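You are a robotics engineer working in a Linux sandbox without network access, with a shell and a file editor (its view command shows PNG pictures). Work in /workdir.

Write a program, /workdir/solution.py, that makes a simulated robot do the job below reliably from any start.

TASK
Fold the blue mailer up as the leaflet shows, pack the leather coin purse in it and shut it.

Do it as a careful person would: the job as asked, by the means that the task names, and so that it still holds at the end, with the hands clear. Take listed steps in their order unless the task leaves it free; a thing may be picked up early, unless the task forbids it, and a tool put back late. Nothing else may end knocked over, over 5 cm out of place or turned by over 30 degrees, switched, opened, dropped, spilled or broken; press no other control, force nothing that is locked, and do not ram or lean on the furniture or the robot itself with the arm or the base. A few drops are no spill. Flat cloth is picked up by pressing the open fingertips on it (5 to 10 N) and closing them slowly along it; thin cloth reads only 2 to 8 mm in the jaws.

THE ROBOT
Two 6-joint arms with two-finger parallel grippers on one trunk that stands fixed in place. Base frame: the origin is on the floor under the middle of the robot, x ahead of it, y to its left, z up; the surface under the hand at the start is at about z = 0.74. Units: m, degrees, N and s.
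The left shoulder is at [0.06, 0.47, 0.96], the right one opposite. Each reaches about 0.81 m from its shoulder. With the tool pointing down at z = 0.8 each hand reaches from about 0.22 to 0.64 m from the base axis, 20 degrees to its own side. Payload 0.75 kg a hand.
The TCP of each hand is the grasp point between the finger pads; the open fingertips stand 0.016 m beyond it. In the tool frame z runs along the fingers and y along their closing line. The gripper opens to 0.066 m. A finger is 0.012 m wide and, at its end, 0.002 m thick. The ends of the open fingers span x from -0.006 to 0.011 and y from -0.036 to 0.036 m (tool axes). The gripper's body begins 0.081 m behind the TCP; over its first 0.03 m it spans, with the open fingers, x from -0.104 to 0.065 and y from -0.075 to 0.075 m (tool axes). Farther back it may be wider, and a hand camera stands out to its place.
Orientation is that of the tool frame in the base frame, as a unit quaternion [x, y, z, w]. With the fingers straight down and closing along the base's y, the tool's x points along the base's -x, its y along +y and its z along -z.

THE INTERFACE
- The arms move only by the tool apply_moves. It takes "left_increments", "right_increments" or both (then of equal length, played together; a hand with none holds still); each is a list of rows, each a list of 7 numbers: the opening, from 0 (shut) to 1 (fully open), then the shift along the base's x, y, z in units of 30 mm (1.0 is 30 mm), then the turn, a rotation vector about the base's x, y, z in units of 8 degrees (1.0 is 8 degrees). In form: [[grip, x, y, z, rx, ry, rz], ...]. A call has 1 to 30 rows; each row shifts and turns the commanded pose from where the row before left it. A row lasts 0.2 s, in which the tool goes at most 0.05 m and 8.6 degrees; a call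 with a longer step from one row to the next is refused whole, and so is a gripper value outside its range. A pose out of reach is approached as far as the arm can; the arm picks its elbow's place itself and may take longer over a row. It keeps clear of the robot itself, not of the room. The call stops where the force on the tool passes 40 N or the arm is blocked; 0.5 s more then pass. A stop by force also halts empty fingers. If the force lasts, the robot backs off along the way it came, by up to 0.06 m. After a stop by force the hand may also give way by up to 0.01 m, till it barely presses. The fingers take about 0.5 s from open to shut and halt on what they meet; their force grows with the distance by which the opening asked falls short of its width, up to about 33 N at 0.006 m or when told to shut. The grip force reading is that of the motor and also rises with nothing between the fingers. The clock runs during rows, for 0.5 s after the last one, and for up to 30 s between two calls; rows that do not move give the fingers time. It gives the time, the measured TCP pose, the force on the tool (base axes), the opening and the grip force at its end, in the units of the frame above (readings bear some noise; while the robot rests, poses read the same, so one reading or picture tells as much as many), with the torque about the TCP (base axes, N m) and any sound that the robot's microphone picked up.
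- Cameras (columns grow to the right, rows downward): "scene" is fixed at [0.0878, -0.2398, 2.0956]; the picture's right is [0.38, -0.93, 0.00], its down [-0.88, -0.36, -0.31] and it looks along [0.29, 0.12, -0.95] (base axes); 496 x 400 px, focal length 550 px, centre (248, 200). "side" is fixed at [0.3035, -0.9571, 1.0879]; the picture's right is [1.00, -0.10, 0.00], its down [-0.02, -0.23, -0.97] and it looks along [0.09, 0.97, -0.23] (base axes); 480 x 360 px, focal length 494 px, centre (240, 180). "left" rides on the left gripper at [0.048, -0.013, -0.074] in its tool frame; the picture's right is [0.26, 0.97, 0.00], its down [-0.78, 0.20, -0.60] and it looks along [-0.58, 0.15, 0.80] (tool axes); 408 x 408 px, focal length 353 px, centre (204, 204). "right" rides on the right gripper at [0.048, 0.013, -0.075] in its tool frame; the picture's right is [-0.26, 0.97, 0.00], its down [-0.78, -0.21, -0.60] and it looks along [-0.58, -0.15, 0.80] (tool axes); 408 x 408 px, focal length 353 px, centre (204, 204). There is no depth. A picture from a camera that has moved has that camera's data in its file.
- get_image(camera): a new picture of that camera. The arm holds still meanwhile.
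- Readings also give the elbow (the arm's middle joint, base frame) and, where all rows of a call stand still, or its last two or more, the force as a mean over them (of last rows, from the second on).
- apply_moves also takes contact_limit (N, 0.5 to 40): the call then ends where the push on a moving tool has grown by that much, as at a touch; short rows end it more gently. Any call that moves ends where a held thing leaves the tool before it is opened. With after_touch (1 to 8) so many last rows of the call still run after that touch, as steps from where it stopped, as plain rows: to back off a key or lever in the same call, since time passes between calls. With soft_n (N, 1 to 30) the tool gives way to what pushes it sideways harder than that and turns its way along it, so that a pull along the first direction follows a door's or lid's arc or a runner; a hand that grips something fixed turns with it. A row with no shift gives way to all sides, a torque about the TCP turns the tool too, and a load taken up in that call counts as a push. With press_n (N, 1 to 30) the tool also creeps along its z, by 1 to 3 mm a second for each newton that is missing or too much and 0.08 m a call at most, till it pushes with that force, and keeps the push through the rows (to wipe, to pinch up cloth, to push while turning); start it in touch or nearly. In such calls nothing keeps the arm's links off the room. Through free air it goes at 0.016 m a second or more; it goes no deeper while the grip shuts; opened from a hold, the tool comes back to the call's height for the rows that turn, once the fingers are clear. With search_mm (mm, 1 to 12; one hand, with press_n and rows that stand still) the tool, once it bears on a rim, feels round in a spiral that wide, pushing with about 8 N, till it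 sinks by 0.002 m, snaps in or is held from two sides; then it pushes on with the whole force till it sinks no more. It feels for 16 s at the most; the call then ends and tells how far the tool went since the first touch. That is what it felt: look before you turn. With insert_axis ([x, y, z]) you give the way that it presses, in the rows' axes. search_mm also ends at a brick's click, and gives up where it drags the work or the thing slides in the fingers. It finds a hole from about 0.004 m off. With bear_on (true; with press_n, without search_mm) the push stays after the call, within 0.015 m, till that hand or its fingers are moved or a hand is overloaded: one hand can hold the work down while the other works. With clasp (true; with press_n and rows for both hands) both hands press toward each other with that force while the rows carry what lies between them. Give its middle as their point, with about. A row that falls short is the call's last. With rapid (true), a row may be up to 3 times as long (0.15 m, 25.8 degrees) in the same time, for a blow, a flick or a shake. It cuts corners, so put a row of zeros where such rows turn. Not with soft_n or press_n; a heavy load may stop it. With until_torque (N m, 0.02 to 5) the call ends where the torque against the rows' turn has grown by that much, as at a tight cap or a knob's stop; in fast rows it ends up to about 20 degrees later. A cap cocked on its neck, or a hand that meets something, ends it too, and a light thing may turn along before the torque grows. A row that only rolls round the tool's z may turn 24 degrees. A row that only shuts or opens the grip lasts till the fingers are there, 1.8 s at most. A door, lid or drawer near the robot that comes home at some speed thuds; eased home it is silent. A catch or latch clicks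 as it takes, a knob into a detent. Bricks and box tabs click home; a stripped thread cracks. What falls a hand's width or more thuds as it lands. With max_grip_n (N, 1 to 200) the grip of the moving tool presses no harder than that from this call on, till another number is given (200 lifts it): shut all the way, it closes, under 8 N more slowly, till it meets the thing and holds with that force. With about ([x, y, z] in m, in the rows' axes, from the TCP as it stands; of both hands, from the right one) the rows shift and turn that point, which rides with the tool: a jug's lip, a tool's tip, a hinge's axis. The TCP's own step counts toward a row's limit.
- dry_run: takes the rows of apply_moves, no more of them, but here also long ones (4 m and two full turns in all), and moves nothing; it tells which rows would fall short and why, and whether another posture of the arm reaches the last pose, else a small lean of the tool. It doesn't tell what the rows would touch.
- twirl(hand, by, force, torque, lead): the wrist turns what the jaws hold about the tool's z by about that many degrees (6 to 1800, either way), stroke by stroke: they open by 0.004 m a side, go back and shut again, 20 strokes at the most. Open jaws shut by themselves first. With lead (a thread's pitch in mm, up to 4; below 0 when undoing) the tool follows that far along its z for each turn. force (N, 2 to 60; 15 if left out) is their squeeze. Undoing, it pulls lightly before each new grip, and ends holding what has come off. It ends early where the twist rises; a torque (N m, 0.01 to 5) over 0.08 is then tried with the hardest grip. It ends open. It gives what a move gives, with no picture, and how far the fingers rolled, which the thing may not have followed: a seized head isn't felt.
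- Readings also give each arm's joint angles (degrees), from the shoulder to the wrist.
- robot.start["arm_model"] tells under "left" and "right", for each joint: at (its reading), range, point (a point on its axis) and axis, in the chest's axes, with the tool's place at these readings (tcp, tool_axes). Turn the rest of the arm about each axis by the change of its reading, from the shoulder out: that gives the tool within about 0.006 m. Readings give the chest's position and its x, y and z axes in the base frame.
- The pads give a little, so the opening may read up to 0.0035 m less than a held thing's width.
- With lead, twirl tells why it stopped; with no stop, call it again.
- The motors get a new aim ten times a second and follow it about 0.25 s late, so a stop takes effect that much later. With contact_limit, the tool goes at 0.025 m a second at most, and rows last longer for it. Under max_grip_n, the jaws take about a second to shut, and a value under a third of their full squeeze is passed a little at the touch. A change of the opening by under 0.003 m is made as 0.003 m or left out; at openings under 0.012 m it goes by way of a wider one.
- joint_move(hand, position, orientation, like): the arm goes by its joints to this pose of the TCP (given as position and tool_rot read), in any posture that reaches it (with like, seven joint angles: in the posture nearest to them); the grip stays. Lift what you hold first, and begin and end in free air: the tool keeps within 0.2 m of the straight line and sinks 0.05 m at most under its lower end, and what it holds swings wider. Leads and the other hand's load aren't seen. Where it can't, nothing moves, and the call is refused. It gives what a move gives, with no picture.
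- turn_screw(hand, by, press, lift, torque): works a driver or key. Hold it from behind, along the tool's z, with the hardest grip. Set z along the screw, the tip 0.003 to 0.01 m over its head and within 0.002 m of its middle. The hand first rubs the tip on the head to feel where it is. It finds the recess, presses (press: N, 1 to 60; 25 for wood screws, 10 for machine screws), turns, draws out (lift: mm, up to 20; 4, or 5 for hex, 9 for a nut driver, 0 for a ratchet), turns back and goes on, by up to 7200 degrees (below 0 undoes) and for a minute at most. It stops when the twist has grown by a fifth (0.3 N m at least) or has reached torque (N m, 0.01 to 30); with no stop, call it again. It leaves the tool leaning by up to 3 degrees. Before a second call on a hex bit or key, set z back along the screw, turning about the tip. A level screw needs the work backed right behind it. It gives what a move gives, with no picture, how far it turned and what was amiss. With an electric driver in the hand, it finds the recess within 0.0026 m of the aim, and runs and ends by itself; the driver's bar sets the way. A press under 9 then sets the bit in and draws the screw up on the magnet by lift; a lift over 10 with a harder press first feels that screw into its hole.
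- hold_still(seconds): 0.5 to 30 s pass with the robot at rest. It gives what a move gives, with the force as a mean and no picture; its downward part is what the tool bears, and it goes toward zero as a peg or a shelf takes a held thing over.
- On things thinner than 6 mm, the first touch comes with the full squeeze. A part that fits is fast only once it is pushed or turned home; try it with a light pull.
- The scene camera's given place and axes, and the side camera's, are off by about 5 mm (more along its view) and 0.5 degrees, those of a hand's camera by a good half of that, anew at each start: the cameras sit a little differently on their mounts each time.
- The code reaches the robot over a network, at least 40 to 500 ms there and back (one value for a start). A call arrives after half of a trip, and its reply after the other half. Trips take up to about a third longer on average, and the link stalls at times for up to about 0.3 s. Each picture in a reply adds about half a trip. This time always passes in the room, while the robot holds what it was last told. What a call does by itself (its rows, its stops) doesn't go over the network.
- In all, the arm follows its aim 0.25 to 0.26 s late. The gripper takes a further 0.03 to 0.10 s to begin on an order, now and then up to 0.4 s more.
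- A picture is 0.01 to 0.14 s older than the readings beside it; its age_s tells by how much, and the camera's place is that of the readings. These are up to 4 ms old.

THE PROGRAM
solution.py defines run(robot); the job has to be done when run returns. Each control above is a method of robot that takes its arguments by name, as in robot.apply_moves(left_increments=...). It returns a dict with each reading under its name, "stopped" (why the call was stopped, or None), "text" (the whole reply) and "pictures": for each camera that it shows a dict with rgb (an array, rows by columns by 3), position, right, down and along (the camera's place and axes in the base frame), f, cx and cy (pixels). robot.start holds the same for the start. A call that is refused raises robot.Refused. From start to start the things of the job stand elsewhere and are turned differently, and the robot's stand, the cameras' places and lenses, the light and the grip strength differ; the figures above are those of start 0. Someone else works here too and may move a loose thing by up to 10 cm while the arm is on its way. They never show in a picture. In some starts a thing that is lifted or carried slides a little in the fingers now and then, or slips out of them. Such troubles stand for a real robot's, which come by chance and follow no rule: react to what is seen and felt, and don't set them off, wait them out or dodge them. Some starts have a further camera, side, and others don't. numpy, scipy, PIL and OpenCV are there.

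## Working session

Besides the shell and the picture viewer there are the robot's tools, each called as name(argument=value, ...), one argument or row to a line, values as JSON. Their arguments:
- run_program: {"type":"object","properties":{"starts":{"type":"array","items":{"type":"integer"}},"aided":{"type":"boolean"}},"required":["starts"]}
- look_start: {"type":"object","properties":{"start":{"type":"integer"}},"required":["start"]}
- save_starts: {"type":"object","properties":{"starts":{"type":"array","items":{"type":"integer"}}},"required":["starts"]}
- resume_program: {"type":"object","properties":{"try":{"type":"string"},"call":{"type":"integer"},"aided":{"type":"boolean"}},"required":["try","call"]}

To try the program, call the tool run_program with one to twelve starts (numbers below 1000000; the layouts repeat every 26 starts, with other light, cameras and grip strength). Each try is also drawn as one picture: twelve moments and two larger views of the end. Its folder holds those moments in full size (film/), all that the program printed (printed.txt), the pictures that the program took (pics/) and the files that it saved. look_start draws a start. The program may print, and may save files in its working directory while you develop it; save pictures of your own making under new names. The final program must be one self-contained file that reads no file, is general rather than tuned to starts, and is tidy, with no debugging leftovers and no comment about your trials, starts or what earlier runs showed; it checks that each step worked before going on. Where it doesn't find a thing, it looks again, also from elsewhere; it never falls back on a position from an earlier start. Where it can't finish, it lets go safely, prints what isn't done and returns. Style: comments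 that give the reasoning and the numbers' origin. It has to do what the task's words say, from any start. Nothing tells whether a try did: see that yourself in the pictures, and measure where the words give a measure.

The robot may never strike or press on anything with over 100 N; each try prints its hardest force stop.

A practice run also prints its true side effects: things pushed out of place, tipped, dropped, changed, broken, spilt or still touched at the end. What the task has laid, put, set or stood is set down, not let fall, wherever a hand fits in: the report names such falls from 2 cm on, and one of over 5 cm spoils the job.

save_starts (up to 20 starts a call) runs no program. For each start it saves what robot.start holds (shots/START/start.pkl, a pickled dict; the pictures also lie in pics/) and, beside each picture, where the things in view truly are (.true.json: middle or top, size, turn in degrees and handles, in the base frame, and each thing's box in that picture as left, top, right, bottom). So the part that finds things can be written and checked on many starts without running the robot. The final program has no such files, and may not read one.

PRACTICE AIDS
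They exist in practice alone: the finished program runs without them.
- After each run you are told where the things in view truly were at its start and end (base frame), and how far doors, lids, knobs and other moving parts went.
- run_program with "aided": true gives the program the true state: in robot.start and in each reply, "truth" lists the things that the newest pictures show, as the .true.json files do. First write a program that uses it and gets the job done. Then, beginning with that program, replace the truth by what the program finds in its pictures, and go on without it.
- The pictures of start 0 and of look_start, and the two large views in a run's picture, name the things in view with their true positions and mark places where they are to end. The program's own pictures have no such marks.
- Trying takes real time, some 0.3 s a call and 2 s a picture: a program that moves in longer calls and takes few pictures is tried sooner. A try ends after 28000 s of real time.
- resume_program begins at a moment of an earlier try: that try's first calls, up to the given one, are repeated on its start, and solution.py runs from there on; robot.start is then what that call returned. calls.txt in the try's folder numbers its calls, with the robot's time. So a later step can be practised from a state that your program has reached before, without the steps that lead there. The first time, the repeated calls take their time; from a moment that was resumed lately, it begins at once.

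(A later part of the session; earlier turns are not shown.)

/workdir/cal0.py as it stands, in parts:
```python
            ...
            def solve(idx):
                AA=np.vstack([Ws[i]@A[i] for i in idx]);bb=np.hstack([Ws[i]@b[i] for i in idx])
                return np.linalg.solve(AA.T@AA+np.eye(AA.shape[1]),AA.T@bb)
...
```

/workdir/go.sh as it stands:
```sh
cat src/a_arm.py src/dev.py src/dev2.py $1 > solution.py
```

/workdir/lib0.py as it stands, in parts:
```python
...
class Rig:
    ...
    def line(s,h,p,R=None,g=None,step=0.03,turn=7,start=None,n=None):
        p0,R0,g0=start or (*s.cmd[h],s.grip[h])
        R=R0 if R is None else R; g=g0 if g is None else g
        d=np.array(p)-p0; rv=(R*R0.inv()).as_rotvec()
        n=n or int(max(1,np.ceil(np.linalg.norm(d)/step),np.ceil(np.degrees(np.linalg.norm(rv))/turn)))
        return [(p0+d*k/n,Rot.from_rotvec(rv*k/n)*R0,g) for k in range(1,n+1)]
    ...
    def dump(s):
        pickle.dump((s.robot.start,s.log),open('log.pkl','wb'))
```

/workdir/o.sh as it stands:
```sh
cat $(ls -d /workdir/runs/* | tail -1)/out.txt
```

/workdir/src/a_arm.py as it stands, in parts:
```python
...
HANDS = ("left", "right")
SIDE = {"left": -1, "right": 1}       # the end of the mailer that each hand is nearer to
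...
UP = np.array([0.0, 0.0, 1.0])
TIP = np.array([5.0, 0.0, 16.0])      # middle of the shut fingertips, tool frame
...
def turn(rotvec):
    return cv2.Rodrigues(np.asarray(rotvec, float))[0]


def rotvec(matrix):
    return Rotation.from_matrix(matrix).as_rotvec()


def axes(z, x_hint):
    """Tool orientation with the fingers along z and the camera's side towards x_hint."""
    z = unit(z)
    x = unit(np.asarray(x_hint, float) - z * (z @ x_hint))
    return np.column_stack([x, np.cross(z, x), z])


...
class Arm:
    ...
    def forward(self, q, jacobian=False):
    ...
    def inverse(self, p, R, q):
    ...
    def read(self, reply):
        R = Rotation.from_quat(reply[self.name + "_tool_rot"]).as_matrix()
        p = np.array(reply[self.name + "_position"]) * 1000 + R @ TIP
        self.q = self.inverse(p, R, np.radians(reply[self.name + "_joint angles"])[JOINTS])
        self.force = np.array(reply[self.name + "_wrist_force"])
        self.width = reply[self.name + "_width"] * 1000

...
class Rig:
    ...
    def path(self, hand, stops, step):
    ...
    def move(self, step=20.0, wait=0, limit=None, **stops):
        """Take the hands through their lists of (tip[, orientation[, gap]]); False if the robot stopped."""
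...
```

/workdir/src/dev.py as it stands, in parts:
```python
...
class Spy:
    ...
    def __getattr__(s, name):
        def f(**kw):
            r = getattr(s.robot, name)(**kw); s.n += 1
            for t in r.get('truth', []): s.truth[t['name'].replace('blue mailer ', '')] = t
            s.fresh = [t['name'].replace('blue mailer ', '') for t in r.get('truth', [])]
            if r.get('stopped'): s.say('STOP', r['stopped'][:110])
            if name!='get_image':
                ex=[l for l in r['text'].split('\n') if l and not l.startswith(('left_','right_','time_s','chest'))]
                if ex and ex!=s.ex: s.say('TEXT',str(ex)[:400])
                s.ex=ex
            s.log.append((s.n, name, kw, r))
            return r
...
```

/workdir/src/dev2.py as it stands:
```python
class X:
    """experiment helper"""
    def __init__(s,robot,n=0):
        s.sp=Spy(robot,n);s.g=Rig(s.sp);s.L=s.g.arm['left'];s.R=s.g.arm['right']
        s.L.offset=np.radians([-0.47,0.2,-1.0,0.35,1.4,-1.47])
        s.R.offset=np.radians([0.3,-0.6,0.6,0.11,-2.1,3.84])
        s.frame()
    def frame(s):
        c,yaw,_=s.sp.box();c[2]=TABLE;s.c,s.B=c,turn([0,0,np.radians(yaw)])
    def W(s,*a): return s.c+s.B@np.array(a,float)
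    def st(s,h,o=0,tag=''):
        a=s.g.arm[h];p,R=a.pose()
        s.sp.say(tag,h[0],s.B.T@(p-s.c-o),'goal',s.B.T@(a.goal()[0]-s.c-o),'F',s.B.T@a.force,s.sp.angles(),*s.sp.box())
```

```bash
cd /workdir; sh o.sh
```

```text
1 TEXT ["right joints allow a turn about the tool's z of: [150.0, -200.0]"]
2 TEXT ["right joints allow a turn about the tool's z of: [140.0, -200.0]"]
3 TEXT ["right joints allow a turn about the tool's z of: [150.0, -200.0]"]
6  r [-0.8 49.8  6.8] goal [ 0. 50.  5.] F [ 5.5 -7.1  8. ]  [351.  14. 741.] -87.0 0
7  r [-2.7 87.5  6.3] goal [ 0. 95.  5.] F [ 11.6 -17.1  14. ]  [383.  20. 741.] -88.0 0
8 TEXT ["right joints allow a turn about the tool's z of: [160.0, -180.0]"]
12  r [35.2 29.8  6. ] goal [35. 30.  5.] F [-11.8  10.8  24.4]  [383.  20. 741.] -88.0 0
13 TEXT ["left joints allow a turn about the tool's z of: [150.0, -200.0]"]
16 TEXT ["left joints allow a turn about the tool's z of: [150.0, -190.0]"]
17 [ 61.3  31.9 105.   -8.1  24.1 -21. ] [43.9 48.9 78.1 35.6 39.8 11.1]
19  l [ -40.1 -103.3    3.3] goal [ -45. -106.    1.] F [-1.4  0.3  5.6]  [383.  20. 741.] -88.0 0
20 TEXT ["left joints allow a turn about the tool's z of: [150.0, -200.0]"]
20  l [-45.4 -91.    5.7] goal [-45.  -97.    3.3] F [-11.   -7.1   4. ]  [383.  20. 741.] -88.0 0
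21  l [-43.9 -88.6  16.1] goal [-45.  -96.3  11.5] F [-0.2 -1.5 -8.5]  [383.  20. 741.] -88.0 0
22  l [-44.  -87.1  25.3] goal [-45.  -94.2  19.4] F [-0.1 -0.3 -8.1]  [383.  20. 741.] -88.0 0
23 TEXT ["left joints allow a turn about the tool's z of: [140.0, -200.0]"]
23  l [-46.  -81.8  35.2] goal [-45.  -88.5  30.3] F [-0.4 -1.8 -8.4]  [383.  20. 741.] -88.0 0
24 TEXT ["left joints allow a turn about the tool's z of: [150.0, -190.0]"]
24  l [ -46.3 -110.1   26.1] goal [ -45. -110.   25.] F [12.8  7.3 -6.1]  [383.  20. 741.] -88.0 0
25 TEXT ["left joints allow a turn about the tool's z of: [150.0, -200.0]"]
25  l [ -43.4 -102.6    7.8] goal [-45.  -97.    6.3] F [-10.7  -6.7   3.6]  [383.  20. 741.] -88.0 0
26 TEXT ["left joints allow a turn about the tool's z of: [140.0, -200.0]"]
26  l [-42.6 -87.5  30.3] goal [-45.  -85.   28.3] F [-0.9 -0.8 -8.4]  [383.  20. 741.] -88.0 0
27 TEXT ["left joints allow a turn about the tool's z of: [150.0, -200.0]"]
27    back l [-46.5 -99.6  26.2] goal [ -45. -100.   25.] F [11.6  6.7 -6. ]  [383.  20. 741.] -88.0 0
28 TEXT ["left joints allow a turn about the tool's z of: [140.0, -200.0]"]
28  l [-43.1 -78.2  29.5] goal [-45.  -75.   28.3] F [-11.5  -7.3   2.7]  [383.  20. 741.] -88.0 0
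29 TEXT ["left joints allow a turn about the tool's z of: [150.0, -200.0]"]
29    back l [ -46.1 -100.3   25.8] goal [ -45. -100.   25.] F [12.5  7.4 -6.1]  [383.  20. 741.] -88.0 0
30 TEXT ["left joints allow a turn about the tool's z of: [140.0, -200.0]"]
30  l [-42.5 -68.9  29.4] goal [-45.  -65.   28.3] F [-11.7  -7.7   3.1]  [383.  20. 741.] -88.0 0
31 TEXT ["left joints allow a turn about the tool's z of: [150.0, -200.0]"]
31    back l [ -46.6 -100.5   25.1] goal [ -45. -100.   25.] F [12.7  7.3 -6.9]  [383.  20. 741.] -88.0 0
32 TEXT ["left joints allow a turn about the tool's z of: [140.0, -210.0]"]
32  l [-43.8 -58.5  30.6] goal [-45.  -55.   28.3] F [-11.   -8.2   3.3]  [383.  20. 741.] -88.0 0
33 TEXT ["left joints allow a turn about the tool's z of: [150.0, -200.0]"]
33    back l [-47.2 -98.9  25.7] goal [ -45. -100.   25.] F [12.1  6.3 -6.1]  [383.  20. 741.] -88.0 0
34 TEXT ["left joints allow a turn about the tool's z of: [140.0, -210.0]"]
34  l [-42.2 -48.8  28.6] goal [-45.  -45.   28.3] F [-11.1  -8.9   2.3]  [383.  20. 741.] -88.0 0
35 TEXT ["left joints allow a turn about the tool's z of: [150.0, -200.0]"]
35    back l [-44.1 -99.   23.7] goal [ -45. -100.   25.] F [12.9  8.2 -6.5]  [383.  20. 741.] -88.0 0
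36 TEXT ["left joints allow a turn about the tool's z of: [140.0, -210.0]"]
36  l [-43.2 -39.3  22. ] goal [-45.  -35.   21.3] F [-11.5  -9.6   2.5]  [383.  20. 741.] -88.0 0
37 TEXT ["left joints allow a turn about the tool's z of: [150.0, -200.0]"]
37    back l [-46.4 -99.6  24.9] goal [ -45. -100.   25.] F [12.1  8.1 -6.3]  [383.  20. 741.] -88.0 0
38 TEXT ["left joints allow a turn about the tool's z of: [130.0, -210.0]"]
38  l [-44.1 -29.   21.6] goal [-45.  -25.   21.3] F [-11.2  -9.1   2.2]  [383.  20. 741.] -88.0 0
39 TEXT ["left joints allow a turn about the tool's z of: [150.0, -200.0]"]
39    back l [-44.4 -98.8  25.2] goal [ -45. -100.   25.] F [12.1  6.8 -7.2]  [383.  19. 741.] -88.0 0
```

```bash
cd /workdir; sed -i "s/if l and not l.startswith(('left_','right_','time_s','chest'))/if l and not l.startswith(('left_','right_','time_s','chest')) and 'joints allow a turn' not in l/" src/dev.py
cat > e9.py <<'EOF'
def run(robot):
    sp=Spy(robot);g=Rig(sp);rng=np.random.default_rng(1);D=[]
    for big in range(14):
        st={}
        for h in HANDS:
            s=SIDE[h]
            while 1:
                p=np.array([rng.uniform(300,440),-s*rng.uniform(110,260),rng.uniform(800,850)])
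                R=turn([s*np.radians(rng.uniform(-10,30)),-np.radians(rng.uniform(-10,25)),0])@axes(-UP,turn([0,0,s*rng.uniform(-.5,2)])@[-1,0,0])
                a=g.arm[h];q=a.inverse(p,R,a.q)
                if np.degrees(q[4])>25 and q[2]>0.5 and abs(q[5])<2.6 and np.linalg.norm(a.forward(q)[0]-p)<1:break
            st[h]=(p,R)
        for k in range(9):
            amp=[0,20,20,8,8,3,3,20,8][k];step=[20,20,5,3,20,3,3,10,3][k];wait=k%2
            q0={h:(g.arm[h].q.copy(),g.arm[h].aim.copy()) for h in HANDS}
            g.move(step=step,wait=wait,**{h:[(st[h][0]+rng.uniform(-1,1,3)*amp,turn(rng.uniform(-1,1,3)*amp/300)@st[h][1],0)] for h in HANDS})
            for h in HANDS:
                a=g.arm[h];D.append(dict(h=h,k=k,q=a.q.copy(),cmd=a.inverse(*a.command,a.q),aim=a.aim.copy(),way=a.way.copy(),q0=q0[h][0],aim0=q0[h][1],F=a.force,M=g.reply[h+'_moment'],text=g.reply['text']))
    pickle.dump((robot.start,D),open('log.pkl','wb'))
EOF
sh go.sh e9.py
```

```text
(no output)
```

run_program(
  starts=[17,20,9],
)

```text
start 17: the program ran to its end; ended at 236 s after 126 calls; force stops 0; side effects: none; picture: runs/017_start17/film.png
truly, at the start (base frame, m): blue mailer middle [0.351, 0.014, 0.741], turned -87.0 degrees; leather coin purse middle [0.529, -0.206, 0.752], turned -82.0 degrees; blue mailer inside top [0.355, 0.014, 0.742], turned -87.0 degrees; blue mailer right inner wall middle [0.36, -0.149, 0.741], turned to 0.0 degrees (shut 90.0, open 0.0); blue mailer right wall top middle [0.358, -0.124, 0.741], turned to 0.0 degrees (shut 90.0, open 0.0); blue mailer right outer wall middle [0.357, -0.097, 0.741], turned to -0.0 degrees (shut 90.0, open 0.0); blue mailer right back ear middle [0.43, -0.088, 0.741], turned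 to 0.0 degrees (shut 90.0, open 0.0); blue mailer right front ear middle [0.283, -0.096, 0.741], turned to -0.0 degrees (shut 90.0, open 0.0); blue mailer left front ear middle [0.272, 0.116, 0.741], turned to -0.0 degrees (shut 90.0, open 0.0); blue mailer right lid wing middle [0.506, -0.072, 0.741], turned to 0.0 degrees (shut 90.0, open 0.0); blue mailer left outer wall middle [0.345, 0.125, 0.741], turned to -0.0 degrees (shut 90.0, open 0.0); blue mailer front wall middle [0.276, 0.01, 0.741], turned to -0.0 degrees (shut 90.0, open 0.0); blue mailer left wall top middle [0.343, 0.151, 0.741], turned to 0.0 degrees (shut 90.0, open 0.0); blue mailer left inner wall middle [0.342, 0.177, 0.741], turned to 0.0 degrees (shut 90.0, open 0.0); blue mailer left back ear middle [0.418, 0.124, 0.741], turned to 0.0 degrees (shut 90.0, open 0.0); blue mailer back wall middle [0.426, 0.018, 0.741], turned to -0.0 degrees (shut 90.0, open 0.0)
truly, at the end (base frame, m): blue mailer middle [0.351, 0.014, 0.741], turned -87.0 degrees; leather coin purse middle [0.529, -0.206, 0.752], turned -82.0 degrees; blue mailer inside top [0.355, 0.014, 0.742], turned -87.0 degrees; blue mailer right wall top middle [0.358, -0.124, 0.741], turned to 0.0 degrees (shut 90.0, open 0.0); blue mailer right inner wall middle [0.36, -0.149, 0.741], turned to 0.0 degrees (shut 90.0, open 0.0); blue mailer right outer wall middle [0.357, -0.097, 0.741], turned to -0.0 degrees (shut 90.0, open 0.0); blue mailer right front ear middle [0.283, -0.096, 0.741], turned to -0.0 degrees (shut 90.0, open 0.0); blue mailer left inner wall middle [0.342, 0.177, 0.741], turned to 0.0 degrees (shut 90.0, open 0.0); blue mailer left back ear middle [0.418, 0.124, 0.741], turned to 0.0 degrees (shut 90.0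, open 0.0); blue mailer left wall top middle [0.343, 0.151, 0.741], turned to 0.0 degrees (shut 90.0, open 0.0); blue mailer right back ear middle [0.43, -0.088, 0.741], turned to 0.0 degrees (shut 90.0, open 0.0); blue mailer left outer wall middle [0.345, 0.125, 0.741], turned to -0.0 degrees (shut 90.0, open 0.0); blue mailer left lid wing middle [0.496, 0.116, 0.741], turned to 0.0 degrees (shut 90.0, open 0.0); blue mailer front wall middle [0.276, 0.01, 0.741], turned to -0.0 degrees (shut 90.0, open 0.0); blue mailer back wall middle [0.426, 0.018, 0.741], turned to -0.0 degrees (shut 90.0, open 0.0); blue mailer left front ear middle [0.272, 0.116, 0.741], turned to -0.0 degrees (shut 90.0, open 0.0)
truly, parts that move: blue mailer right inner wall turns from 90 (shut) to 0 (open) degrees: 0 at the start, 0 to 0 on the way, 0 at the end; blue mailer right wall top turns from 90 (shut) to 0 (open) degrees: 0 at the start, 0 to 0 on the way, 0 at the end; blue mailer right outer wall turns from 90 (shut) to 0 (open) degrees: -0 at the start, -0 to -0 on the way, -0 at the end; blue mailer right back ear turns from 90 (shut) to 0 (open) degrees: 0 at the start, 0 to 0 on the way, 0 at the end; blue mailer right front ear turns from 90 (shut) to 0 (open) degrees: -0 at the start, -0 to -0 on the way, -0 at the end; blue mailer left front ear turns from 90 (shut) to 0 (open) degrees: -0 at the start, -0 to -0 on the way, -0 at the end; blue mailer right lid wing turns from 90 (shut) to 0 (open) degrees: 0 at the start, 0 to 0 on the way, 0 at the end; blue mailer left outer wall turns from 90 (shut) to 0 (open) degrees: -0 at the start, -0 to -0 on the way, -0 at the end

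start 20: the program ran to its end; ended at 239 s after 126 calls; force stops 0; side effects: none; picture: runs/017_start20/film.png
truly, at the start (base frame, m): blue mailer middle [0.383, 0.064, 0.741], turned -94.0 degrees; leather coin purse middle [0.456, -0.198, 0.752], turned 50.0 degrees; blue mailer inside top [0.387, 0.063, 0.742], turned -94.0 degrees; blue mailer left outer wall middle [0.391, 0.174, 0.741], turned to -0.0 degrees (shut 90.0, open 0.0); blue mailer left wall top middle [0.393, 0.201, 0.741], turned to -0.0 degrees (shut 90.0, open 0.0); blue mailer left inner wall middle [0.395, 0.226, 0.741], turned to 0.0 degrees (shut 90.0, open 0.0); blue mailer left front ear middle [0.318, 0.175, 0.741], turned to -0.0 degrees (shut 90.0, open 0.0); blue mailer left back ear middle [0.464, 0.164, 0.741], turned to 0.0 degrees (shut 90.0, open 0.0); blue mailer front wall middle [0.309, 0.069, 0.741], turned to 0.0 degrees (shut 90.0, open 0.0); blue mailer back wall middle [0.458, 0.058, 0.741], turned to -0.0 degrees (shut 90.0, open 0.0); blue mailer left lid wing middle [0.54, 0.146, 0.741], turned to 0.0 degrees (shut 90.0, open 0.0); blue mailer lid middle [0.531, 0.052, 0.741], turned to -0.0 degrees (shut 90.0, open 0.0); blue mailer right outer wall middle [0.375, -0.047, 0.741], turned to -0.0 degrees (shut 90.0, open 0.0); blue mailer right front ear middle [0.302, -0.037, 0.741], turned to -0.0 degrees (shut 90.0, open 0.0); blue mailer right back ear middle [0.448, -0.048, 0.741], turned to 0.0 degrees (shut 90.0, open 0.0); blue mailer right inner wall middle [0.371, -0.099, 0.741], turned to 0.0 degrees (shut 90.0, open 0.0)
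truly, at the end (base frame, m): blue mailer middle [0.383, 0.064, 0.741], turned -94.0 degrees; leather coin purse middle [0.456, -0.198, 0.752], turned 50.0 degrees; blue mailer inside top [0.387, 0.063, 0.742], turned -94.0 degrees; blue mailer right inner wall middle [0.371, -0.099, 0.741], turned to 0.0 degrees (shut 90.0, open 0.0); blue mailer left wall top middle [0.393, 0.201, 0.741], turned to -0.0 degrees (shut 90.0, open 0.0); blue mailer left inner wall middle [0.395, 0.226, 0.741], turned to 0.0 degrees (shut 90.0, open 0.0); blue mailer left outer wall middle [0.391, 0.174, 0.741], turned to -0.0 degrees (shut 90.0, open 0.0); blue mailer right wall top middle [0.373, -0.074, 0.741], turned to 0.0 degrees (shut 90.0, open 0.0); blue mailer left back ear middle [0.464, 0.164, 0.741], turned to 0.0 degrees (shut 90.0, open 0.0); blue mailer right outer wall middle [0.375, -0.047, 0.741], turned to -0.0 degrees (shut 90.0, open 0.0); blue mailer right front ear middle [0.302, -0.037, 0.741], turned to -0.0 degrees (shut 90.0, open 0.0); blue mailer left front ear middle [0.318, 0.175, 0.741], turned to -0.0 degrees (shut 90.0, open 0.0); blue mailer right back ear middle [0.448, -0.048, 0.741], turned to 0.0 degrees (shut 90.0, open 0.0); blue mailer left lid wing middle [0.54, 0.146, 0.741], turned to 0.0 degrees (shut 90.0, open 0.0); blue mailer back wall middle [0.458, 0.058, 0.741], turned to -0.0 degrees (shut 90.0, open 0.0); blue mailer front wall middle [0.309, 0.069, 0.741], turned to 0.0 degrees (shut 90.0, open 0.0)
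truly, parts that move: blue mailer left outer wall turns from 90 (shut) to 0 (open) degrees: -0 at the start, -0 to -0 on the way, -0 at the end; blue mailer left wall top turns from 90 (shut) to 0 (open) degrees: -0 at the start, -0 to -0 on the way, -0 at the end; blue mailer left inner wall turns from 90 (shut) to 0 (open) degrees: 0 at the start, 0 to 0 on the way, 0 at the end; blue mailer left front ear turns from 90 (shut) to 0 (open) degrees: -0 at the start, -0 to -0 on the way, -0 at the end; blue mailer left back ear turns from 90 (shut) to 0 (open) degrees: 0 at the start, 0 to 0 on the way, 0 at the end; blue mailer front wall turns from 90 (shut) to 0 (open) degrees: 0 at the start, 0 to 0 on the way, 0 at the end; blue mailer back wall turns from 90 (shut) to 0 (open) degrees: -0 at the start, -0 to -0 on the way, -0 at the end; blue mailer left lid wing turns from 90 (shut) to 0 (open) degrees: 0 at the start, 0 to 0 on the way, 0 at the end

start 9: the program ran to its end; ended at 239 s after 126 calls; force stops 0; side effects: none; picture: runs/017_start9/film.png
truly, at the start (base frame, m): blue mailer middle [0.394, 0.106, 0.741], turned -79.0 degrees; leather coin purse middle [0.502, -0.195, 0.752], turned -26.0 degrees; blue mailer inside top [0.398, 0.106, 0.742], turned -79.0 degrees; blue mailer right inner wall middle [0.426, -0.055, 0.741], turned to 0.0 degrees (shut 90.0, open 0.0); blue mailer right wall top middle [0.421, -0.029, 0.741], turned to 0.0 degrees (shut 90.0, open 0.0); blue mailer front wall middle [0.321, 0.091, 0.741], turned to 0.0 degrees (shut 90.0, open 0.0); blue mailer right front ear middle [0.343, -0.013, 0.741], turned to -0.0 degrees (shut 90.0, open 0.0); blue mailer right outer wall middle [0.416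, -0.003, 0.741], turned to -0.0 degrees (shut 90.0, open 0.0); blue mailer left front ear middle [0.302, 0.196, 0.741], turned to -0.0 degrees (shut 90.0, open 0.0); blue mailer left outer wall middle [0.373, 0.215, 0.741], turned to -0.0 degrees (shut 90.0, open 0.0); blue mailer left wall top middle [0.368, 0.241, 0.741], turned to -0.0 degrees (shut 90.0, open 0.0); blue mailer right back ear middle [0.487, 0.015, 0.741], turned to 0.0 degrees (shut 90.0, open 0.0); blue mailer left inner wall middle [0.363, 0.266, 0.741], turned to 0.0 degrees (shut 90.0, open 0.0); blue mailer back wall middle [0.468, 0.12, 0.741], turned to -0.0 degrees (shut 90.0, open 0.0); blue mailer left back ear middle [0.446, 0.224, 0.741], turned to 0.0 degrees (shut 90.0, open 0.0); blue mailer right lid wing middle [0.56, 0.042, 0.741], turned to 0.0 degrees (shut 90.0, open 0.0)
truly, at the end (base frame, m): blue mailer middle [0.394, 0.106, 0.741], turned -79.0 degrees; leather coin purse middle [0.502, -0.195, 0.752], turned -26.0 degrees; blue mailer inside top [0.398, 0.106, 0.742], turned -79.0 degrees; blue mailer left back ear middle [0.446, 0.224, 0.741], turned to 0.0 degrees (shut 90.0, open 0.0); blue mailer left outer wall middle [0.373, 0.215, 0.741], turned to -0.0 degrees (shut 90.0, open 0.0); blue mailer left wall top middle [0.368, 0.241, 0.741], turned to -0.0 degrees (shut 90.0, open 0.0); blue mailer left inner wall middle [0.363, 0.266, 0.741], turned to 0.0 degrees (shut 90.0, open 0.0); blue mailer back wall middle [0.468, 0.12, 0.741], turned to -0.0 degrees (shut 90.0, open 0.0); blue mailer right front ear middle [0.343, -0.013, 0.741], turned to -0.0 degrees (shut 90.0, open 0.0); blue mailer right inner wall middle [0.426, -0.055, 0.741], turned to 0.0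 degrees (shut 90.0, open 0.0); blue mailer left lid wing middle [0.524, 0.227, 0.741], turned to 0.0 degrees (shut 90.0, open 0.0); blue mailer left front ear middle [0.302, 0.196, 0.741], turned to -0.0 degrees (shut 90.0, open 0.0); blue mailer right wall top middle [0.421, -0.029, 0.741], turned to 0.0 degrees (shut 90.0, open 0.0); blue mailer right outer wall middle [0.416, -0.003, 0.741], turned to -0.0 degrees (shut 90.0, open 0.0); blue mailer lid middle [0.54, 0.134, 0.741], turned to -0.0 degrees (shut 90.0, open 0.0); blue mailer front wall middle [0.321, 0.091, 0.741], turned to 0.0 degrees (shut 90.0, open 0.0)
truly, parts that move: blue mailer right inner wall turns from 90 (shut) to 0 (open) degrees: 0 at the start, 0 to 0 on the way, 0 at the end; blue mailer right wall top turns from 90 (shut) to 0 (open) degrees: 0 at the start, 0 to 0 on the way, 0 at the end; blue mailer front wall turns from 90 (shut) to 0 (open) degrees: 0 at the start, 0 to 0 on the way, 0 at the end; blue mailer right front ear turns from 90 (shut) to 0 (open) degrees: -0 at the start, -0 to -0 on the way, -0 at the end; blue mailer right outer wall turns from 90 (shut) to 0 (open) degrees: -0 at the start, -0 to -0 on the way, -0 at the end; blue mailer left front ear turns from 90 (shut) to 0 (open) degrees: -0 at the start, -0 to -0 on the way, -0 at the end; blue mailer left outer wall turns from 90 (shut) to 0 (open) degrees: -0 at the start, -0 to -0 on the way, -0 at the end; blue mailer left wall top turns from 90 (shut) to 0 (open) degrees: -0 at the start, -0 to -0 on the way, -0 at the end
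```

```bash
cd /workdir; cat > an1.py <<'EOF'
import sys,pickle;sys.path.insert(0,'src')
from a_arm import *
np.set_printoptions(suppress=True,linewidth=200,precision=2)
def grav(a,q):
    R,t=np.eye(3),np.zeros(3);P=[];A=[]
    for j in range(6):
        P.append(R@a.points[j]+t);A.append(R@a.axes[j]);R=R@turn(a.axes[j]*(q[j]-a.q_model[j]));t=P[j]-R@a.points[j]
    p,R=a.forward(q);tq=np.zeros(6)
    for x,m,n in [((P[1]+P[2])/2,0.8,2),((P[2]+P[4])/2,0.75,3),(P[4]+R[:,2]*90,0.75,6)]:
        for i in range(n): tq[i]+=np.cross((x-P[i])/1000,[0,0,-9.81*m])@A[i]
    return tq
img=np.full((6*200,3*500,3),255,'u1')
for c,s in enumerate((17,20,9)):
    st,D=pickle.load(open(f'runs/017_start{s}/log.pkl','rb'))
    for h in HANDS:
        a=Arm(st,h);d=[e for e in D if e['h']==h]
        E=np.degrees([e['cmd']-e['q'] for e in d]);Wy=np.array([e['way'] for e in d]);G=np.array([grav(a,e['q']) for e in d]);dq=np.degrees([e['q']-e['q0'] for e in d]);K=np.array([e['k'] for e in d])
        tau=np.array([a.forward(e['q'],True)[2].T@np.r_[e['F']/1000,e['M']] for e in d])
        err=np.array([a.forward(e['q'])[0]-a.forward(e['aim'])[0] for e in d]);print(s,h,'rms',np.sqrt((err**2).mean(0)))
        for j in range(6):
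            m=(np.abs(dq[:,j])>0.3)&(np.sign(dq[:,j])==Wy[:,j])
            A=np.c_[np.ones(len(d)),Wy[:,j],G[:,j],Wy[:,j]*np.abs(G[:,j])][m]
            x2=np.linalg.lstsq(A[:,:2],E[m,j],rcond=None)[0];x=np.linalg.solve(A.T@A+1e-3*np.eye(4),A.T@E[m,j])
            kk=np.linalg.lstsq(np.c_[np.radians(E[:,j]),G[:,j],np.ones(len(d))],tau[:,j],rcond=None)[0]
            print('  ',j,m.sum(),x2,'%.2f'%np.std(E[m,j]-A[:,:2]@x2),x,'%.2f'%np.std(E[m,j]-A@x),'G %.2f %.2f'%(G[:,j].mean(),G[:,j].std()),'K',kk,'%.2f'%np.std(tau[:,j]-np.c_[np.radians(E[:,j]),G[:,j],np.ones(len(d))]@kk))
            if h=='left':
                cv2.line(img,(c*500,j*200+100),(c*500+500,j*200+100),(200,200,200));cv2.line(img,(c*500+250,j*200),(c*500+250,j*200+200),(200,200,200))
                for i in range(len(d)): cv2.circle(img,(int(c*500+250+np.arcsinh(dq[i,j]*2)*45),int(j*200+100-E[i,j]*45)),2,[(255,0,0),(0,0,255)][K[i]%2],-1)
cv2.imwrite('v/a.png',img)
EOF
python3 an1.py
```

```text
17 left rms [1.53 1.3  2.47]
   0 103 [0.38 0.18] 0.29 [0.38 0.18 0.   0.  ] 0.29 G 0.00 0.00 K [-23.16   0.     0.18] 0.45
   1 106 [0.1  1.11] 0.50 [ 1.92  0.58 -0.32  0.1 ] 0.44 G 5.70 0.69 K [-15.87   0.16  -0.36] 1.42
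   2 117 [-0.47  0.45] 0.68 [-1.2  -0.52  0.28  0.37] 0.68 G 2.65 0.19 K [-148.55    3.21   -9.68] 3.06
   3 113 [-0.83  0.21] 0.67 [-0.84  0.24 -0.23 -0.44] 0.67 G -0.03 0.08 K [-0.16  0.29  0.03] 0.24
   4 116 [-0.83  0.31] 1.06 [-0.83  0.29 -0.    0.36] 1.06 G 0.02 0.07 K [18.95  0.81  0.15] 2.21
   5 120 [0.86 0.21] 0.71 [ 0.86  0.21 -1.28  0.23] 0.71 G 0.00 0.00 K [  0.26 -41.58  -0.  ] 0.06
17 right rms [1.77 1.54 2.03]
   0 109 [0.21 0.17] 0.29 [0.21 0.17 0.   0.  ] 0.29 G 0.00 0.00 K [-19.58   0.     0.07] 0.73
   1 110 [-0.25  1.11] 0.29 [ 1.51  0.5  -0.3   0.11] 0.24 G 5.88 0.54 K [-16.4   -0.08   0.96] 1.16
   2 121 [-0.33  0.41] 0.38 [-0.16 -0.2  -0.06  0.23] 0.38 G 2.68 0.12 K [-271.92    1.55   -5.49] 2.21
   3 119 [-0.25  0.18] 0.80 [-0.25  0.21  0.14 -0.26] 0.80 G 0.02 0.14 K [ 0.07  0.7  -0.05] 0.28
   4 112 [-0.32  0.23] 0.59 [-0.34  0.24  2.88  0.68] 0.54 G 0.01 0.09 K [60.03 -5.94  0.39] 2.01
   5 121 [0.36 0.1 ] 0.81 [ 0.36  0.1  -5.56  0.62] 0.81 G 0.00 0.00 K [  0.34 -17.47   0.  ] 0.06
20 left rms [1.99 1.55 3.2 ]
   0 105 [0.33 0.14] 0.30 [0.33 0.14 0.   0.  ] 0.30 G 0.00 0.00 K [-15.15   0.     0.09] 0.46
   1 108 [-0.07  0.98] 0.47 [ 1.86  0.22 -0.34  0.14] 0.39 G 5.73 0.69 K [-10.43   0.25  -0.98] 1.46
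   2 119 [-0.05  0.5 ] 0.61 [-1.75 -0.09  0.64  0.23] 0.60 G 2.66 0.19 K [-180.62    3.38   -8.97] 2.88
   3 116 [-0.67  0.18] 0.71 [-0.67  0.25 -0.07 -0.86] 0.71 G -0.03 0.08 K [-1.3   0.22 -0.01] 0.24
   4 117 [-0.91  0.28] 0.95 [-0.91  0.21 -0.1   1.18] 0.95 G 0.02 0.07 K [19.82 -0.29  0.29] 2.15
   5 122 [0.59 0.22] 0.76 [ 0.59  0.22 -3.09 -0.05] 0.76 G 0.00 0.00 K [  0.31 -55.7    0.  ] 0.05
20 right rms [1.58 1.51 1.92]
   0 111 [0.31 0.13] 0.30 [0.31 0.13 0.   0.  ] 0.30 G 0.00 0.00 K [-15.76   0.     0.1 ] 0.68
   1 110 [-0.1   1.09] 0.40 [ 1.82  0.78 -0.33  0.06] 0.35 G 5.87 0.54 K [-21.64  -0.07   0.95] 1.16
   2 119 [-0.61  0.37] 0.55 [-0.91 -0.66  0.11  0.39] 0.55 G 2.67 0.12 K [-174.51    2.59   -8.64] 2.79
   3 116 [-0.48  0.17] 0.77 [-0.48  0.19 -0.32 -0.16] 0.77 G 0.02 0.14 K [ 1.83  0.59 -0.02] 0.29
   4 113 [-0.31  0.15] 0.79 [-0.33  0.15  5.01  1.33] 0.68 G 0.01 0.09 K [34.06 -6.04  0.16] 2.07
   5 122 [0.58 0.13] 0.80 [ 0.58  0.13 -9.5   0.34] 0.80 G 0.00 0.00 K [  0.09 -27.39   0.  ] 0.06
9 left rms [1.54 1.15 2.8 ]
   0 104 [0.3  0.18] 0.28 [0.3  0.18 0.   0.  ] 0.28 G 0.00 0.00 K [-32.28   0.     0.18] 0.45
   1 113 [-0.05  0.96] 0.46 [ 2.03  0.48 -0.36  0.09] 0.39 G 5.72 0.69 K [-10.67   0.2   -0.67] 1.38
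   2 119 [-0.24  0.44] 0.60 [-1.32 -0.27  0.41  0.27] 0.60 G 2.65 0.19 K [-153.72    3.26   -9.16] 2.96
   3 112 [-0.69  0.21] 0.63 [-0.71  0.22 -0.55 -0.29] 0.62 G -0.03 0.08 K [0.33 0.28 0.01] 0.23
   4 116 [-0.83  0.28] 0.94 [-0.84  0.16  0.6   2.04] 0.94 G 0.02 0.07 K [18.56  0.14  0.19] 2.07
   5 123 [0.7  0.19] 0.68 [ 0.7   0.19 -2.57 -0.21] 0.68 G 0.00 0.00 K [  0.44 -73.72  -0.  ] 0.06
9 right rms [1.41 1.34 2.88]
   0 108 [0.25 0.18] 0.35 [0.25 0.18 0.   0.  ] 0.35 G 0.00 0.00 K [-25.02   0.     0.13] 0.80
   1 113 [0.15 1.07] 0.38 [ 1.82  0.44 -0.29  0.11] 0.34 G 5.86 0.54 K [-13.78  -0.02   0.74] 1.32
   2 117 [-0.34  0.46] 0.51 [-0.44 -1.04  0.04  0.56] 0.51 G 2.69 0.12 K [-223.34    2.63   -8.13] 2.88
   3 113 [-0.51  0.2 ] 0.94 [-0.5   0.18 -0.6   0.09] 0.94 G 0.02 0.14 K [ 0.6   0.78 -0.03] 0.33
   4 117 [-0.63  0.2 ] 0.83 [-0.67  0.22  4.39  0.49] 0.73 G 0.01 0.09 K [42.69 -6.65  0.54] 2.26
   5 122 [0.61 0.12] 0.96 [  0.61   0.12 -12.06  -0.68] 0.96 G 0.00 0.00 K [ 0.79 59.53 -0.  ] 0.07
```

View /workdir/v/a.png

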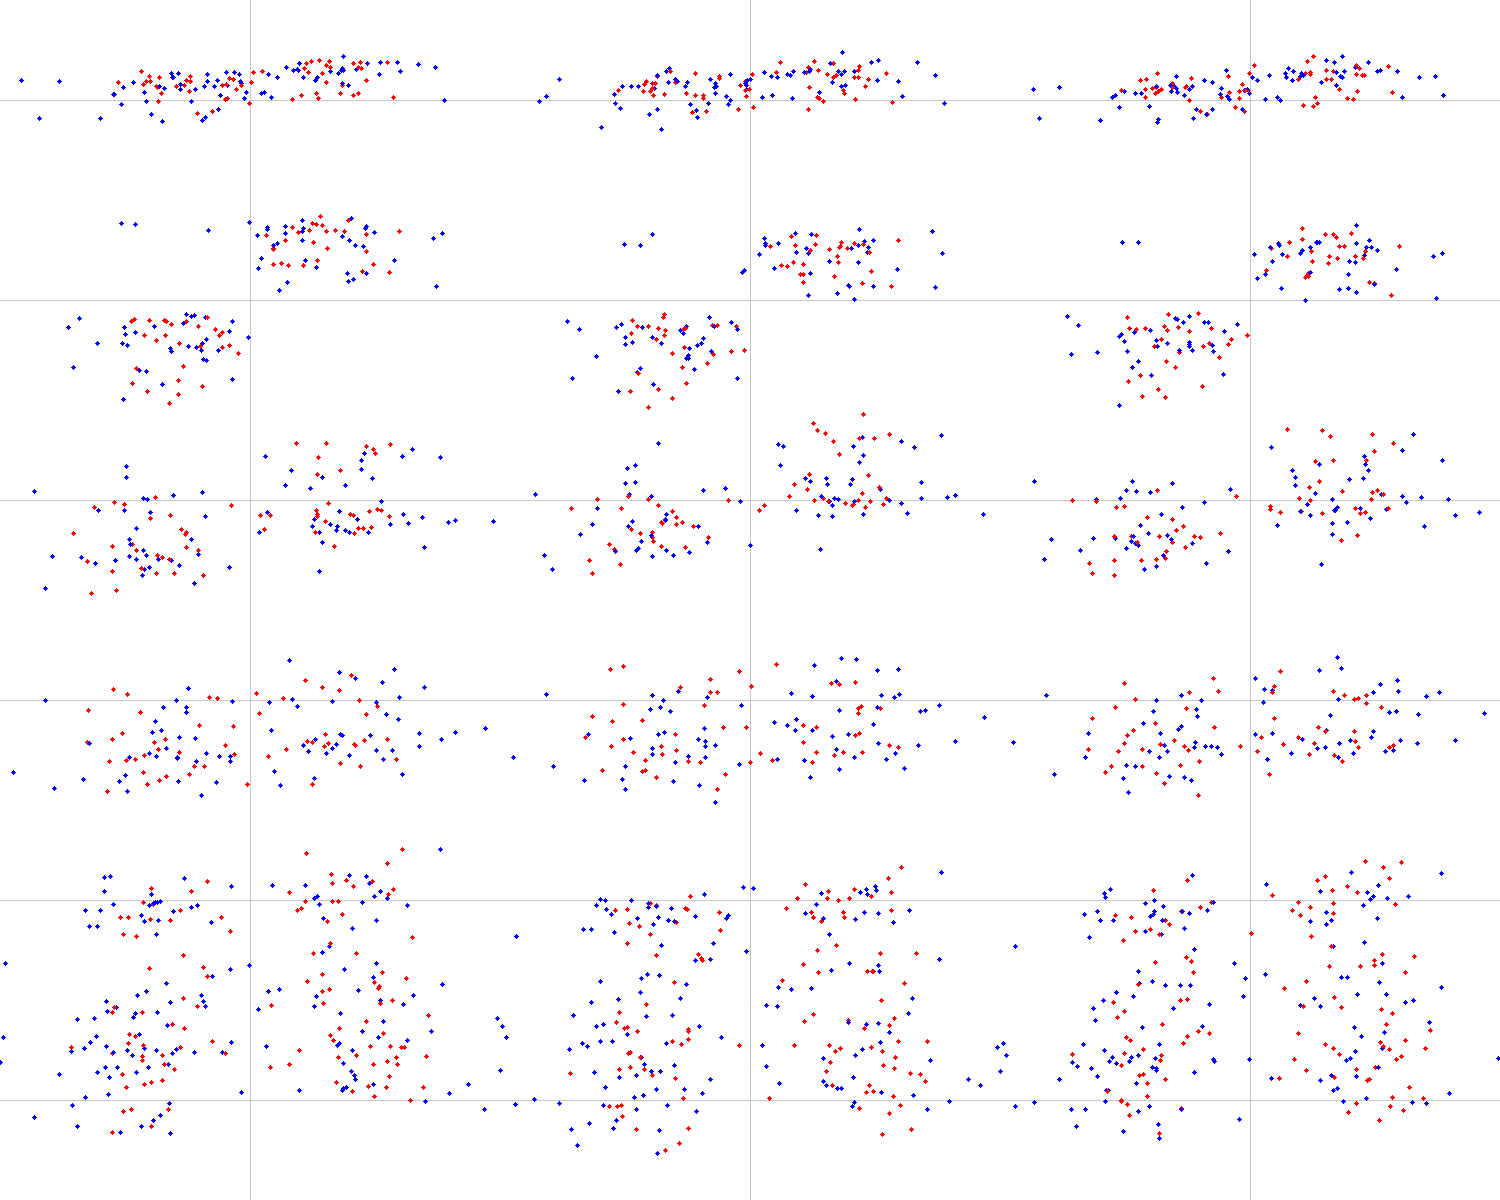

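```bash
cd /workdir; cat > an2.py <<'EOF'
import sys,pickle;sys.path.insert(0,'src')
from a_arm import *
np.set_printoptions(suppress=True,linewidth=200,precision=2)
for s in(17,):
    st,D=pickle.load(open(f'runs/017_start{s}/log.pkl','rb'))
    for h in HANDS:
        a=Arm(st,h);d=[e for e in D if e['h']==h]
        for b in range(14):
            er=[];ep=[]
            for e in d[b*9:b*9+9]:
                p,R=a.forward(e['q']);pc,Rc=a.forward(e['cmd'])
                er.append(np.degrees(rotvec(R@Rc.T)));ep.append(p-R@TIP-pc+Rc@TIP)
            print(h,b,np.mean(er,0),np.std(er,0),np.mean(ep,0),np.degrees(e['q']).round())
    print([e['text'] for e in D if 'short' in e['text']][:1])
EOF
python3 an2.py
```

```text
left 0 [-0.72  1.11 -0.09] [0.37 1.02 0.33] [-4.72  2.04  1.59] [ 20.  18. 122.  49.  38. -52.]
left 1 [-0.58  0.73 -0.07] [0.53 0.62 0.07] [-3.92  3.02  2.06] [ 36.  15. 113.   1.  45.  12.]
left 2 [0.02 0.61 0.06] [0.62 0.72 0.18] [-3.57  3.93 -0.82] [ 44.  18. 117.  17.  38.  21.]
left 3 [ 0.29  1.93 -0.46] [0.75 0.9  0.24] [-4.14  3.46 -2.27] [ 41.  13. 119.  19.  37. -42.]
left 4 [ 0.39  1.88 -0.3 ] [0.72 0.69 0.3 ] [-2.94  3.46  0.94] [ 53.  19. 110.   7.  42. -50.]
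left 5 [-0.24 -0.18 -0.  ] [0.56 0.97 0.16] [-3.74  1.49  2.74] [ 26.  14. 112.  14.  43.  41.]
left 6 [ 0.51  0.49 -0.21] [0.87 0.92 0.23] [-4.64  4.01 -5.68] [ 46.  32.  89. -10.  58.  64.]
left 7 [ 0.44 -0.02 -0.14] [0.75 0.65 0.21] [-3.03  3.22 -0.01] [ 45.  18. 112.  -2.  50.  71.]
left 8 [0.84 2.27 0.13] [0.82 0.66 0.32] [-3.02  4.63 -3.61] [ 46.  34.  82.   3.  68. -60.]
left 9 [ 0.08  1.3  -0.16] [0.6  0.73 0.31] [-3.88  3.59 -3.63] [48. 28. 93. -7. 61. 17.]
left 10 [0.14 1.28 0.  ] [0.6  0.61 0.2 ] [-4.31  4.41 -1.42] [ 46.  17. 113.   3.  53.   2.]
left 11 [ 0.14  1.6  -0.12] [0.88 0.6  0.25] [-4.12  4.7  -2.58] [ 52.  32.  92. -14.  56.  -3.]
left 12 [ 0.22  2.3  -0.1 ] [0.57 0.89 0.31] [-4.26  2.89  0.51] [ 35.  21. 109.   8.  55. -66.]
left 13 [ 0.76  2.58 -0.57] [0.37 0.74 0.23] [-4.52  3.22 -3.14] [ 30.  20. 105.  21.  46. -96.]
right 0 [0.1  0.86 0.22] [0.77 0.7  0.18] [-1.63 -1.99 -1.94] [ 47.  29.  94. -21.  55.  10.]
right 1 [-0.32  1.07 -0.06] [0.73 0.6  0.21] [-2.06 -3.22 -3.81] [ 50.  25. 101.   4.  52.  -5.]
right 2 [-1.36  0.39 -0.29] [0.64 0.56 0.21] [-2.18 -3.99 -7.54] [ 51.  17. 113.   1.  31.  75.]
right 3 [-0.26  1.62 -0.05] [0.55 0.73 0.24] [-1.58 -2.77 -0.19] [ 44.  23. 102.  10.  56. -72.]
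right 4 [-0.31  1.87 -0.07] [0.82 0.93 0.29] [-2.89 -2.69 -6.15] [ 38.  32.  87.  -4.  70. -41.]
right 5 [-0.34  0.24 -0.23] [0.56 0.52 0.2 ] [-1.59 -2.17 -0.29] [ 41.  15. 110.  14.  57.  29.]
right 6 [-0.04  1.38  0.02] [0.73 0.57 0.29] [-1.7  -2.51 -2.24] [ 46.  23. 103. -14.  53. -24.]
right 7 [-0.56 -0.08  0.05] [0.87 0.75 0.19] [-1.84 -3.26 -2.34] [50. 35. 86. -2. 61. 60.]
right 8 [-0.54  0.57  0.16] [0.62 0.59 0.16] [-2.58 -3.13 -5.21] [ 47.  20. 116. -24.  28.  51.]
right 9 [0.38 1.29 0.07] [0.2  0.81 0.27] [-3.06 -1.48 -1.79] [ 22.  25. 102.  38.  52. -59.]
right 10 [-0.73  0.16  0.32] [0.8  0.54 0.14] [-1.73 -2.47 -2.99] [ 53.  19. 111. -34.  46.  82.]
right 11 [-0.85  0.16  0.04] [0.5  0.64 0.22] [-2.92 -2.82 -2.08] [ 42.  20. 108. -18.  44.  80.]
right 12 [0.15 1.18 0.  ] [0.5  0.92 0.23] [-3.72 -1.59 -2.33] [ 28.  15. 121.  47.  38. -58.]
right 13 [-0.11  0.77  0.34] [0.98 0.55 0.22] [-1.09 -2.89 -1.41] [ 61.  22. 107. -32.  46.  26.]
[]
```

```bash
cd /workdir; cat > an3.py <<'EOF'
import sys,pickle;sys.path.insert(0,'src')
from a_arm import *
np.set_printoptions(suppress=True,linewidth=220,precision=2)
exec(open('an1.py').read().split("img=np")[0].split('precision=2)')[1])
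for s in(17,20,9):
    st,D=pickle.load(open(f'runs/017_start{s}/log.pkl','rb'))
    for h in HANDS:
        a=Arm(st,h);d=[e for e in D if e['h']==h]
        R0=a.command[1];print(s,h,'delta if vertical',np.degrees(rotvec(R0.T@np.diag([-1.,1,-1]))),'F0',a.force)
        A=[];b=[];M=[]
        for e in d:
            p,R,J=a.forward(e['cmd'],True);Jt=J.copy();Jt[:3]+=np.cross(J[3:].T,-R@TIP).T;Ji=np.linalg.inv(Jt)
            G=grav(a,e['q']);dq=np.degrees(e['q']-e['q0'])
            A.append(np.c_[-np.degrees(Ji[:,:3]),-Ji[:,3:]@R,np.diag(e['way']),np.diag(G)[:,1:5],np.diag(e['way']*np.abs(G))[:,1:3]]);b.append(np.degrees(e['cmd']-e['q']));M.append((np.abs(dq)>0.3)&(np.sign(dq)==e['way']))
        A=np.array(A);b=np.array(b);M=np.array(M)
        x=np.linalg.lstsq(A[M],b[M],rcond=None)[0];r=b-A@x
        print('  dp',x[:3],'delta',x[3:6],'fric',x[6:12],'sag',x[12:16],'fg',x[16:],'res',np.array([r[M[:,j],j].std() for j in range(6)]))
        E=b-A[:,:,:6]@x[:6];G=np.array([grav(a,e['q']) for e in d])
        tau=np.array([a.forward(e['q'],True)[2].T@np.r_[e['F']/1000,e['M']] for e in d]) if 0 else None
        T=[]
        for e in d:
            p,R,J=a.forward(e['q'],True);J[:3]+=np.cross(J[3:].T,-R@TIP).T;T.append(J.T@np.r_[np.array(e['F'])/1000,e['M']])
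        T=np.array(T)
        for j in range(6):
            X=np.c_[np.radians(E[:,j]),G[:,j],np.ones(len(d))];k=np.linalg.lstsq(X,T[:,j],rcond=1e-6)[0];print('     K',j,k,'%.2f'%np.std(T[:,j]-X@k),'%.2f'%np.std(T[:,j]),end='')
        print()
EOF
python3 an3.py
```

```text
17 left delta if vertical [ 0.57 -0.34 -0.  ] F0 [0.7 0.4 0.4]
  dp [-0.4   0.34  9.04] delta [ 1.02 -0.68  0.04] fric [ 0.19  0.44 -0.15  0.15  0.26  0.28] sag [-0.21 -0.14 -0.85 -0.63] fg [0.12 0.22] res [0.11 0.14 0.19 0.19 0.19 0.24]
     K 0 [-54.43   0.     0.04] 0.41 0.46     K 1 [-25.09   0.16  -0.91] 1.32 1.42     K 2 [-393.46   -1.07    0.4 ] 1.50 3.60     K 3 [8.66 0.44 0.03] 0.22 0.22     K 4 [166.2    2.53  -0.12] 1.83 2.05     K 5 [ -1.01 -53.06   0.  ] 0.04 0.04
17 right delta if vertical [-0.23 -0.34  0.11] F0 [ 0.2 -0.7  0.4]
  dp [1.23 0.53 6.99] delta [-0.56 -0.79  0.02] fric [0.18 0.5  0.28 0.13 0.28 0.15] sag [-0.19 -0.15 -0.73 -0.19] fg [0.11 0.06] res [0.1  0.11 0.19 0.2  0.2  0.26]
     K 0 [-69.73   0.    -0.01] 0.66 0.70     K 1 [-23.56  -0.08   0.62] 1.09 1.19     K 2 [-371.49   -0.77   -0.26] 1.33 3.31     K 3 [ 1.39  0.69 -0.04] 0.26 0.28     K 4 [141.63  -1.79   0.03] 1.73 1.95     K 5 [  0.7 -44.5   0. ] 0.05 0.05
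20 left delta if vertical [ 0.57 -0.46 -0.11] F0 [ 0.7 -0.1  0.2]
  dp [ 1.1  -0.76  9.33] delta [ 0.82 -0.82 -0.06] fric [0.16 0.17 0.09 0.14 0.22 0.26] sag [-0.21 -0.13 -0.8  -0.35] fg [0.15 0.15] res [0.12 0.17 0.26 0.18 0.23 0.27]
     K 0 [-46.65   0.    -0.  ] 0.43 0.46     K 1 [-18.04   0.25  -1.3 ] 1.36 1.41     K 2 [-342.8    -0.47   -0.52] 1.57 3.65     K 3 [2.86 0.27 0.01] 0.23 0.23     K 4 [159.38   0.67  -0.04] 1.79 2.00     K 5 [ -0.85 -51.79   0.  ] 0.04 0.04
20 right delta if vertical [-0.46 -0.23  0.11] F0 [-0.7  0.   0.2]
  dp [ 0.57 -0.34  6.86] delta [-0.84 -0.65  0.07] fric [ 0.14  0.76 -0.01  0.15  0.21  0.16] sag [-0.19 -0.17 -0.58 -0.29] fg [0.06 0.15] res [0.12 0.16 0.23 0.24 0.2  0.3 ]
     K 0 [-63.42   0.    -0.02] 0.62 0.65     K 1 [-29.85  -0.06   0.38] 1.08 1.23     K 2 [-352.62    1.52   -6.7 ] 1.71 3.29     K 3 [-0.53  0.56 -0.03] 0.27 0.28     K 4 [130.52  -1.8    0.02] 1.82 1.96     K 5 [  1.84 -37.11   0.  ] 0.05 0.05
9 left delta if vertical [ 0.46 -0.46  0.  ] F0 [-0.3 -0.4 -0.3]
  dp [ 0.08 -0.28  8.67] delta [ 0.87 -0.66  0.02] fric [0.2  0.4  0.2  0.16 0.23 0.23] sag [-0.21 -0.12 -0.86  0.08] fg [0.1  0.09] res [0.11 0.14 0.19 0.21 0.2  0.27]
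     K 0 [-69.1    0.     0.01] 0.40 0.48     K 1 [-18.04   0.19  -0.97] 1.29 1.33     K 2 [-368.55   -0.49   -0.52] 1.60 3.47     K 3 [8.28 0.44 0.01] 0.21 0.22     K 4 [169.1    0.    -0.09] 1.69 1.92     K 5 [  0.86 -61.96   0.  ] 0.05 0.05
9 right delta if vertical [-0.46 -0.46 -0.  ] F0 [-0.8 -0.2 -0.2]
  dp [1.35 1.19 9.59] delta [-0.85 -0.92 -0.05] fric [ 0.19  0.62 -0.26  0.15  0.23  0.16] sag [-0.17 -0.2  -0.81 -0.2 ] fg [0.08 0.27] res [0.1  0.12 0.18 0.23 0.2  0.27]
     K 0 [-89.79   0.     0.03] 0.71 0.78     K 1 [-21.43  -0.01   0.27] 1.24 1.30     K 2 [-379.63   -0.37   -2.37] 1.63 3.76     K 3 [-2.49  0.7  -0.04] 0.31 0.33     K 4 [192.85  -1.51   0.18] 1.90 2.16     K 5 [  1.43 -30.47   0.01] 0.05 0.05
```

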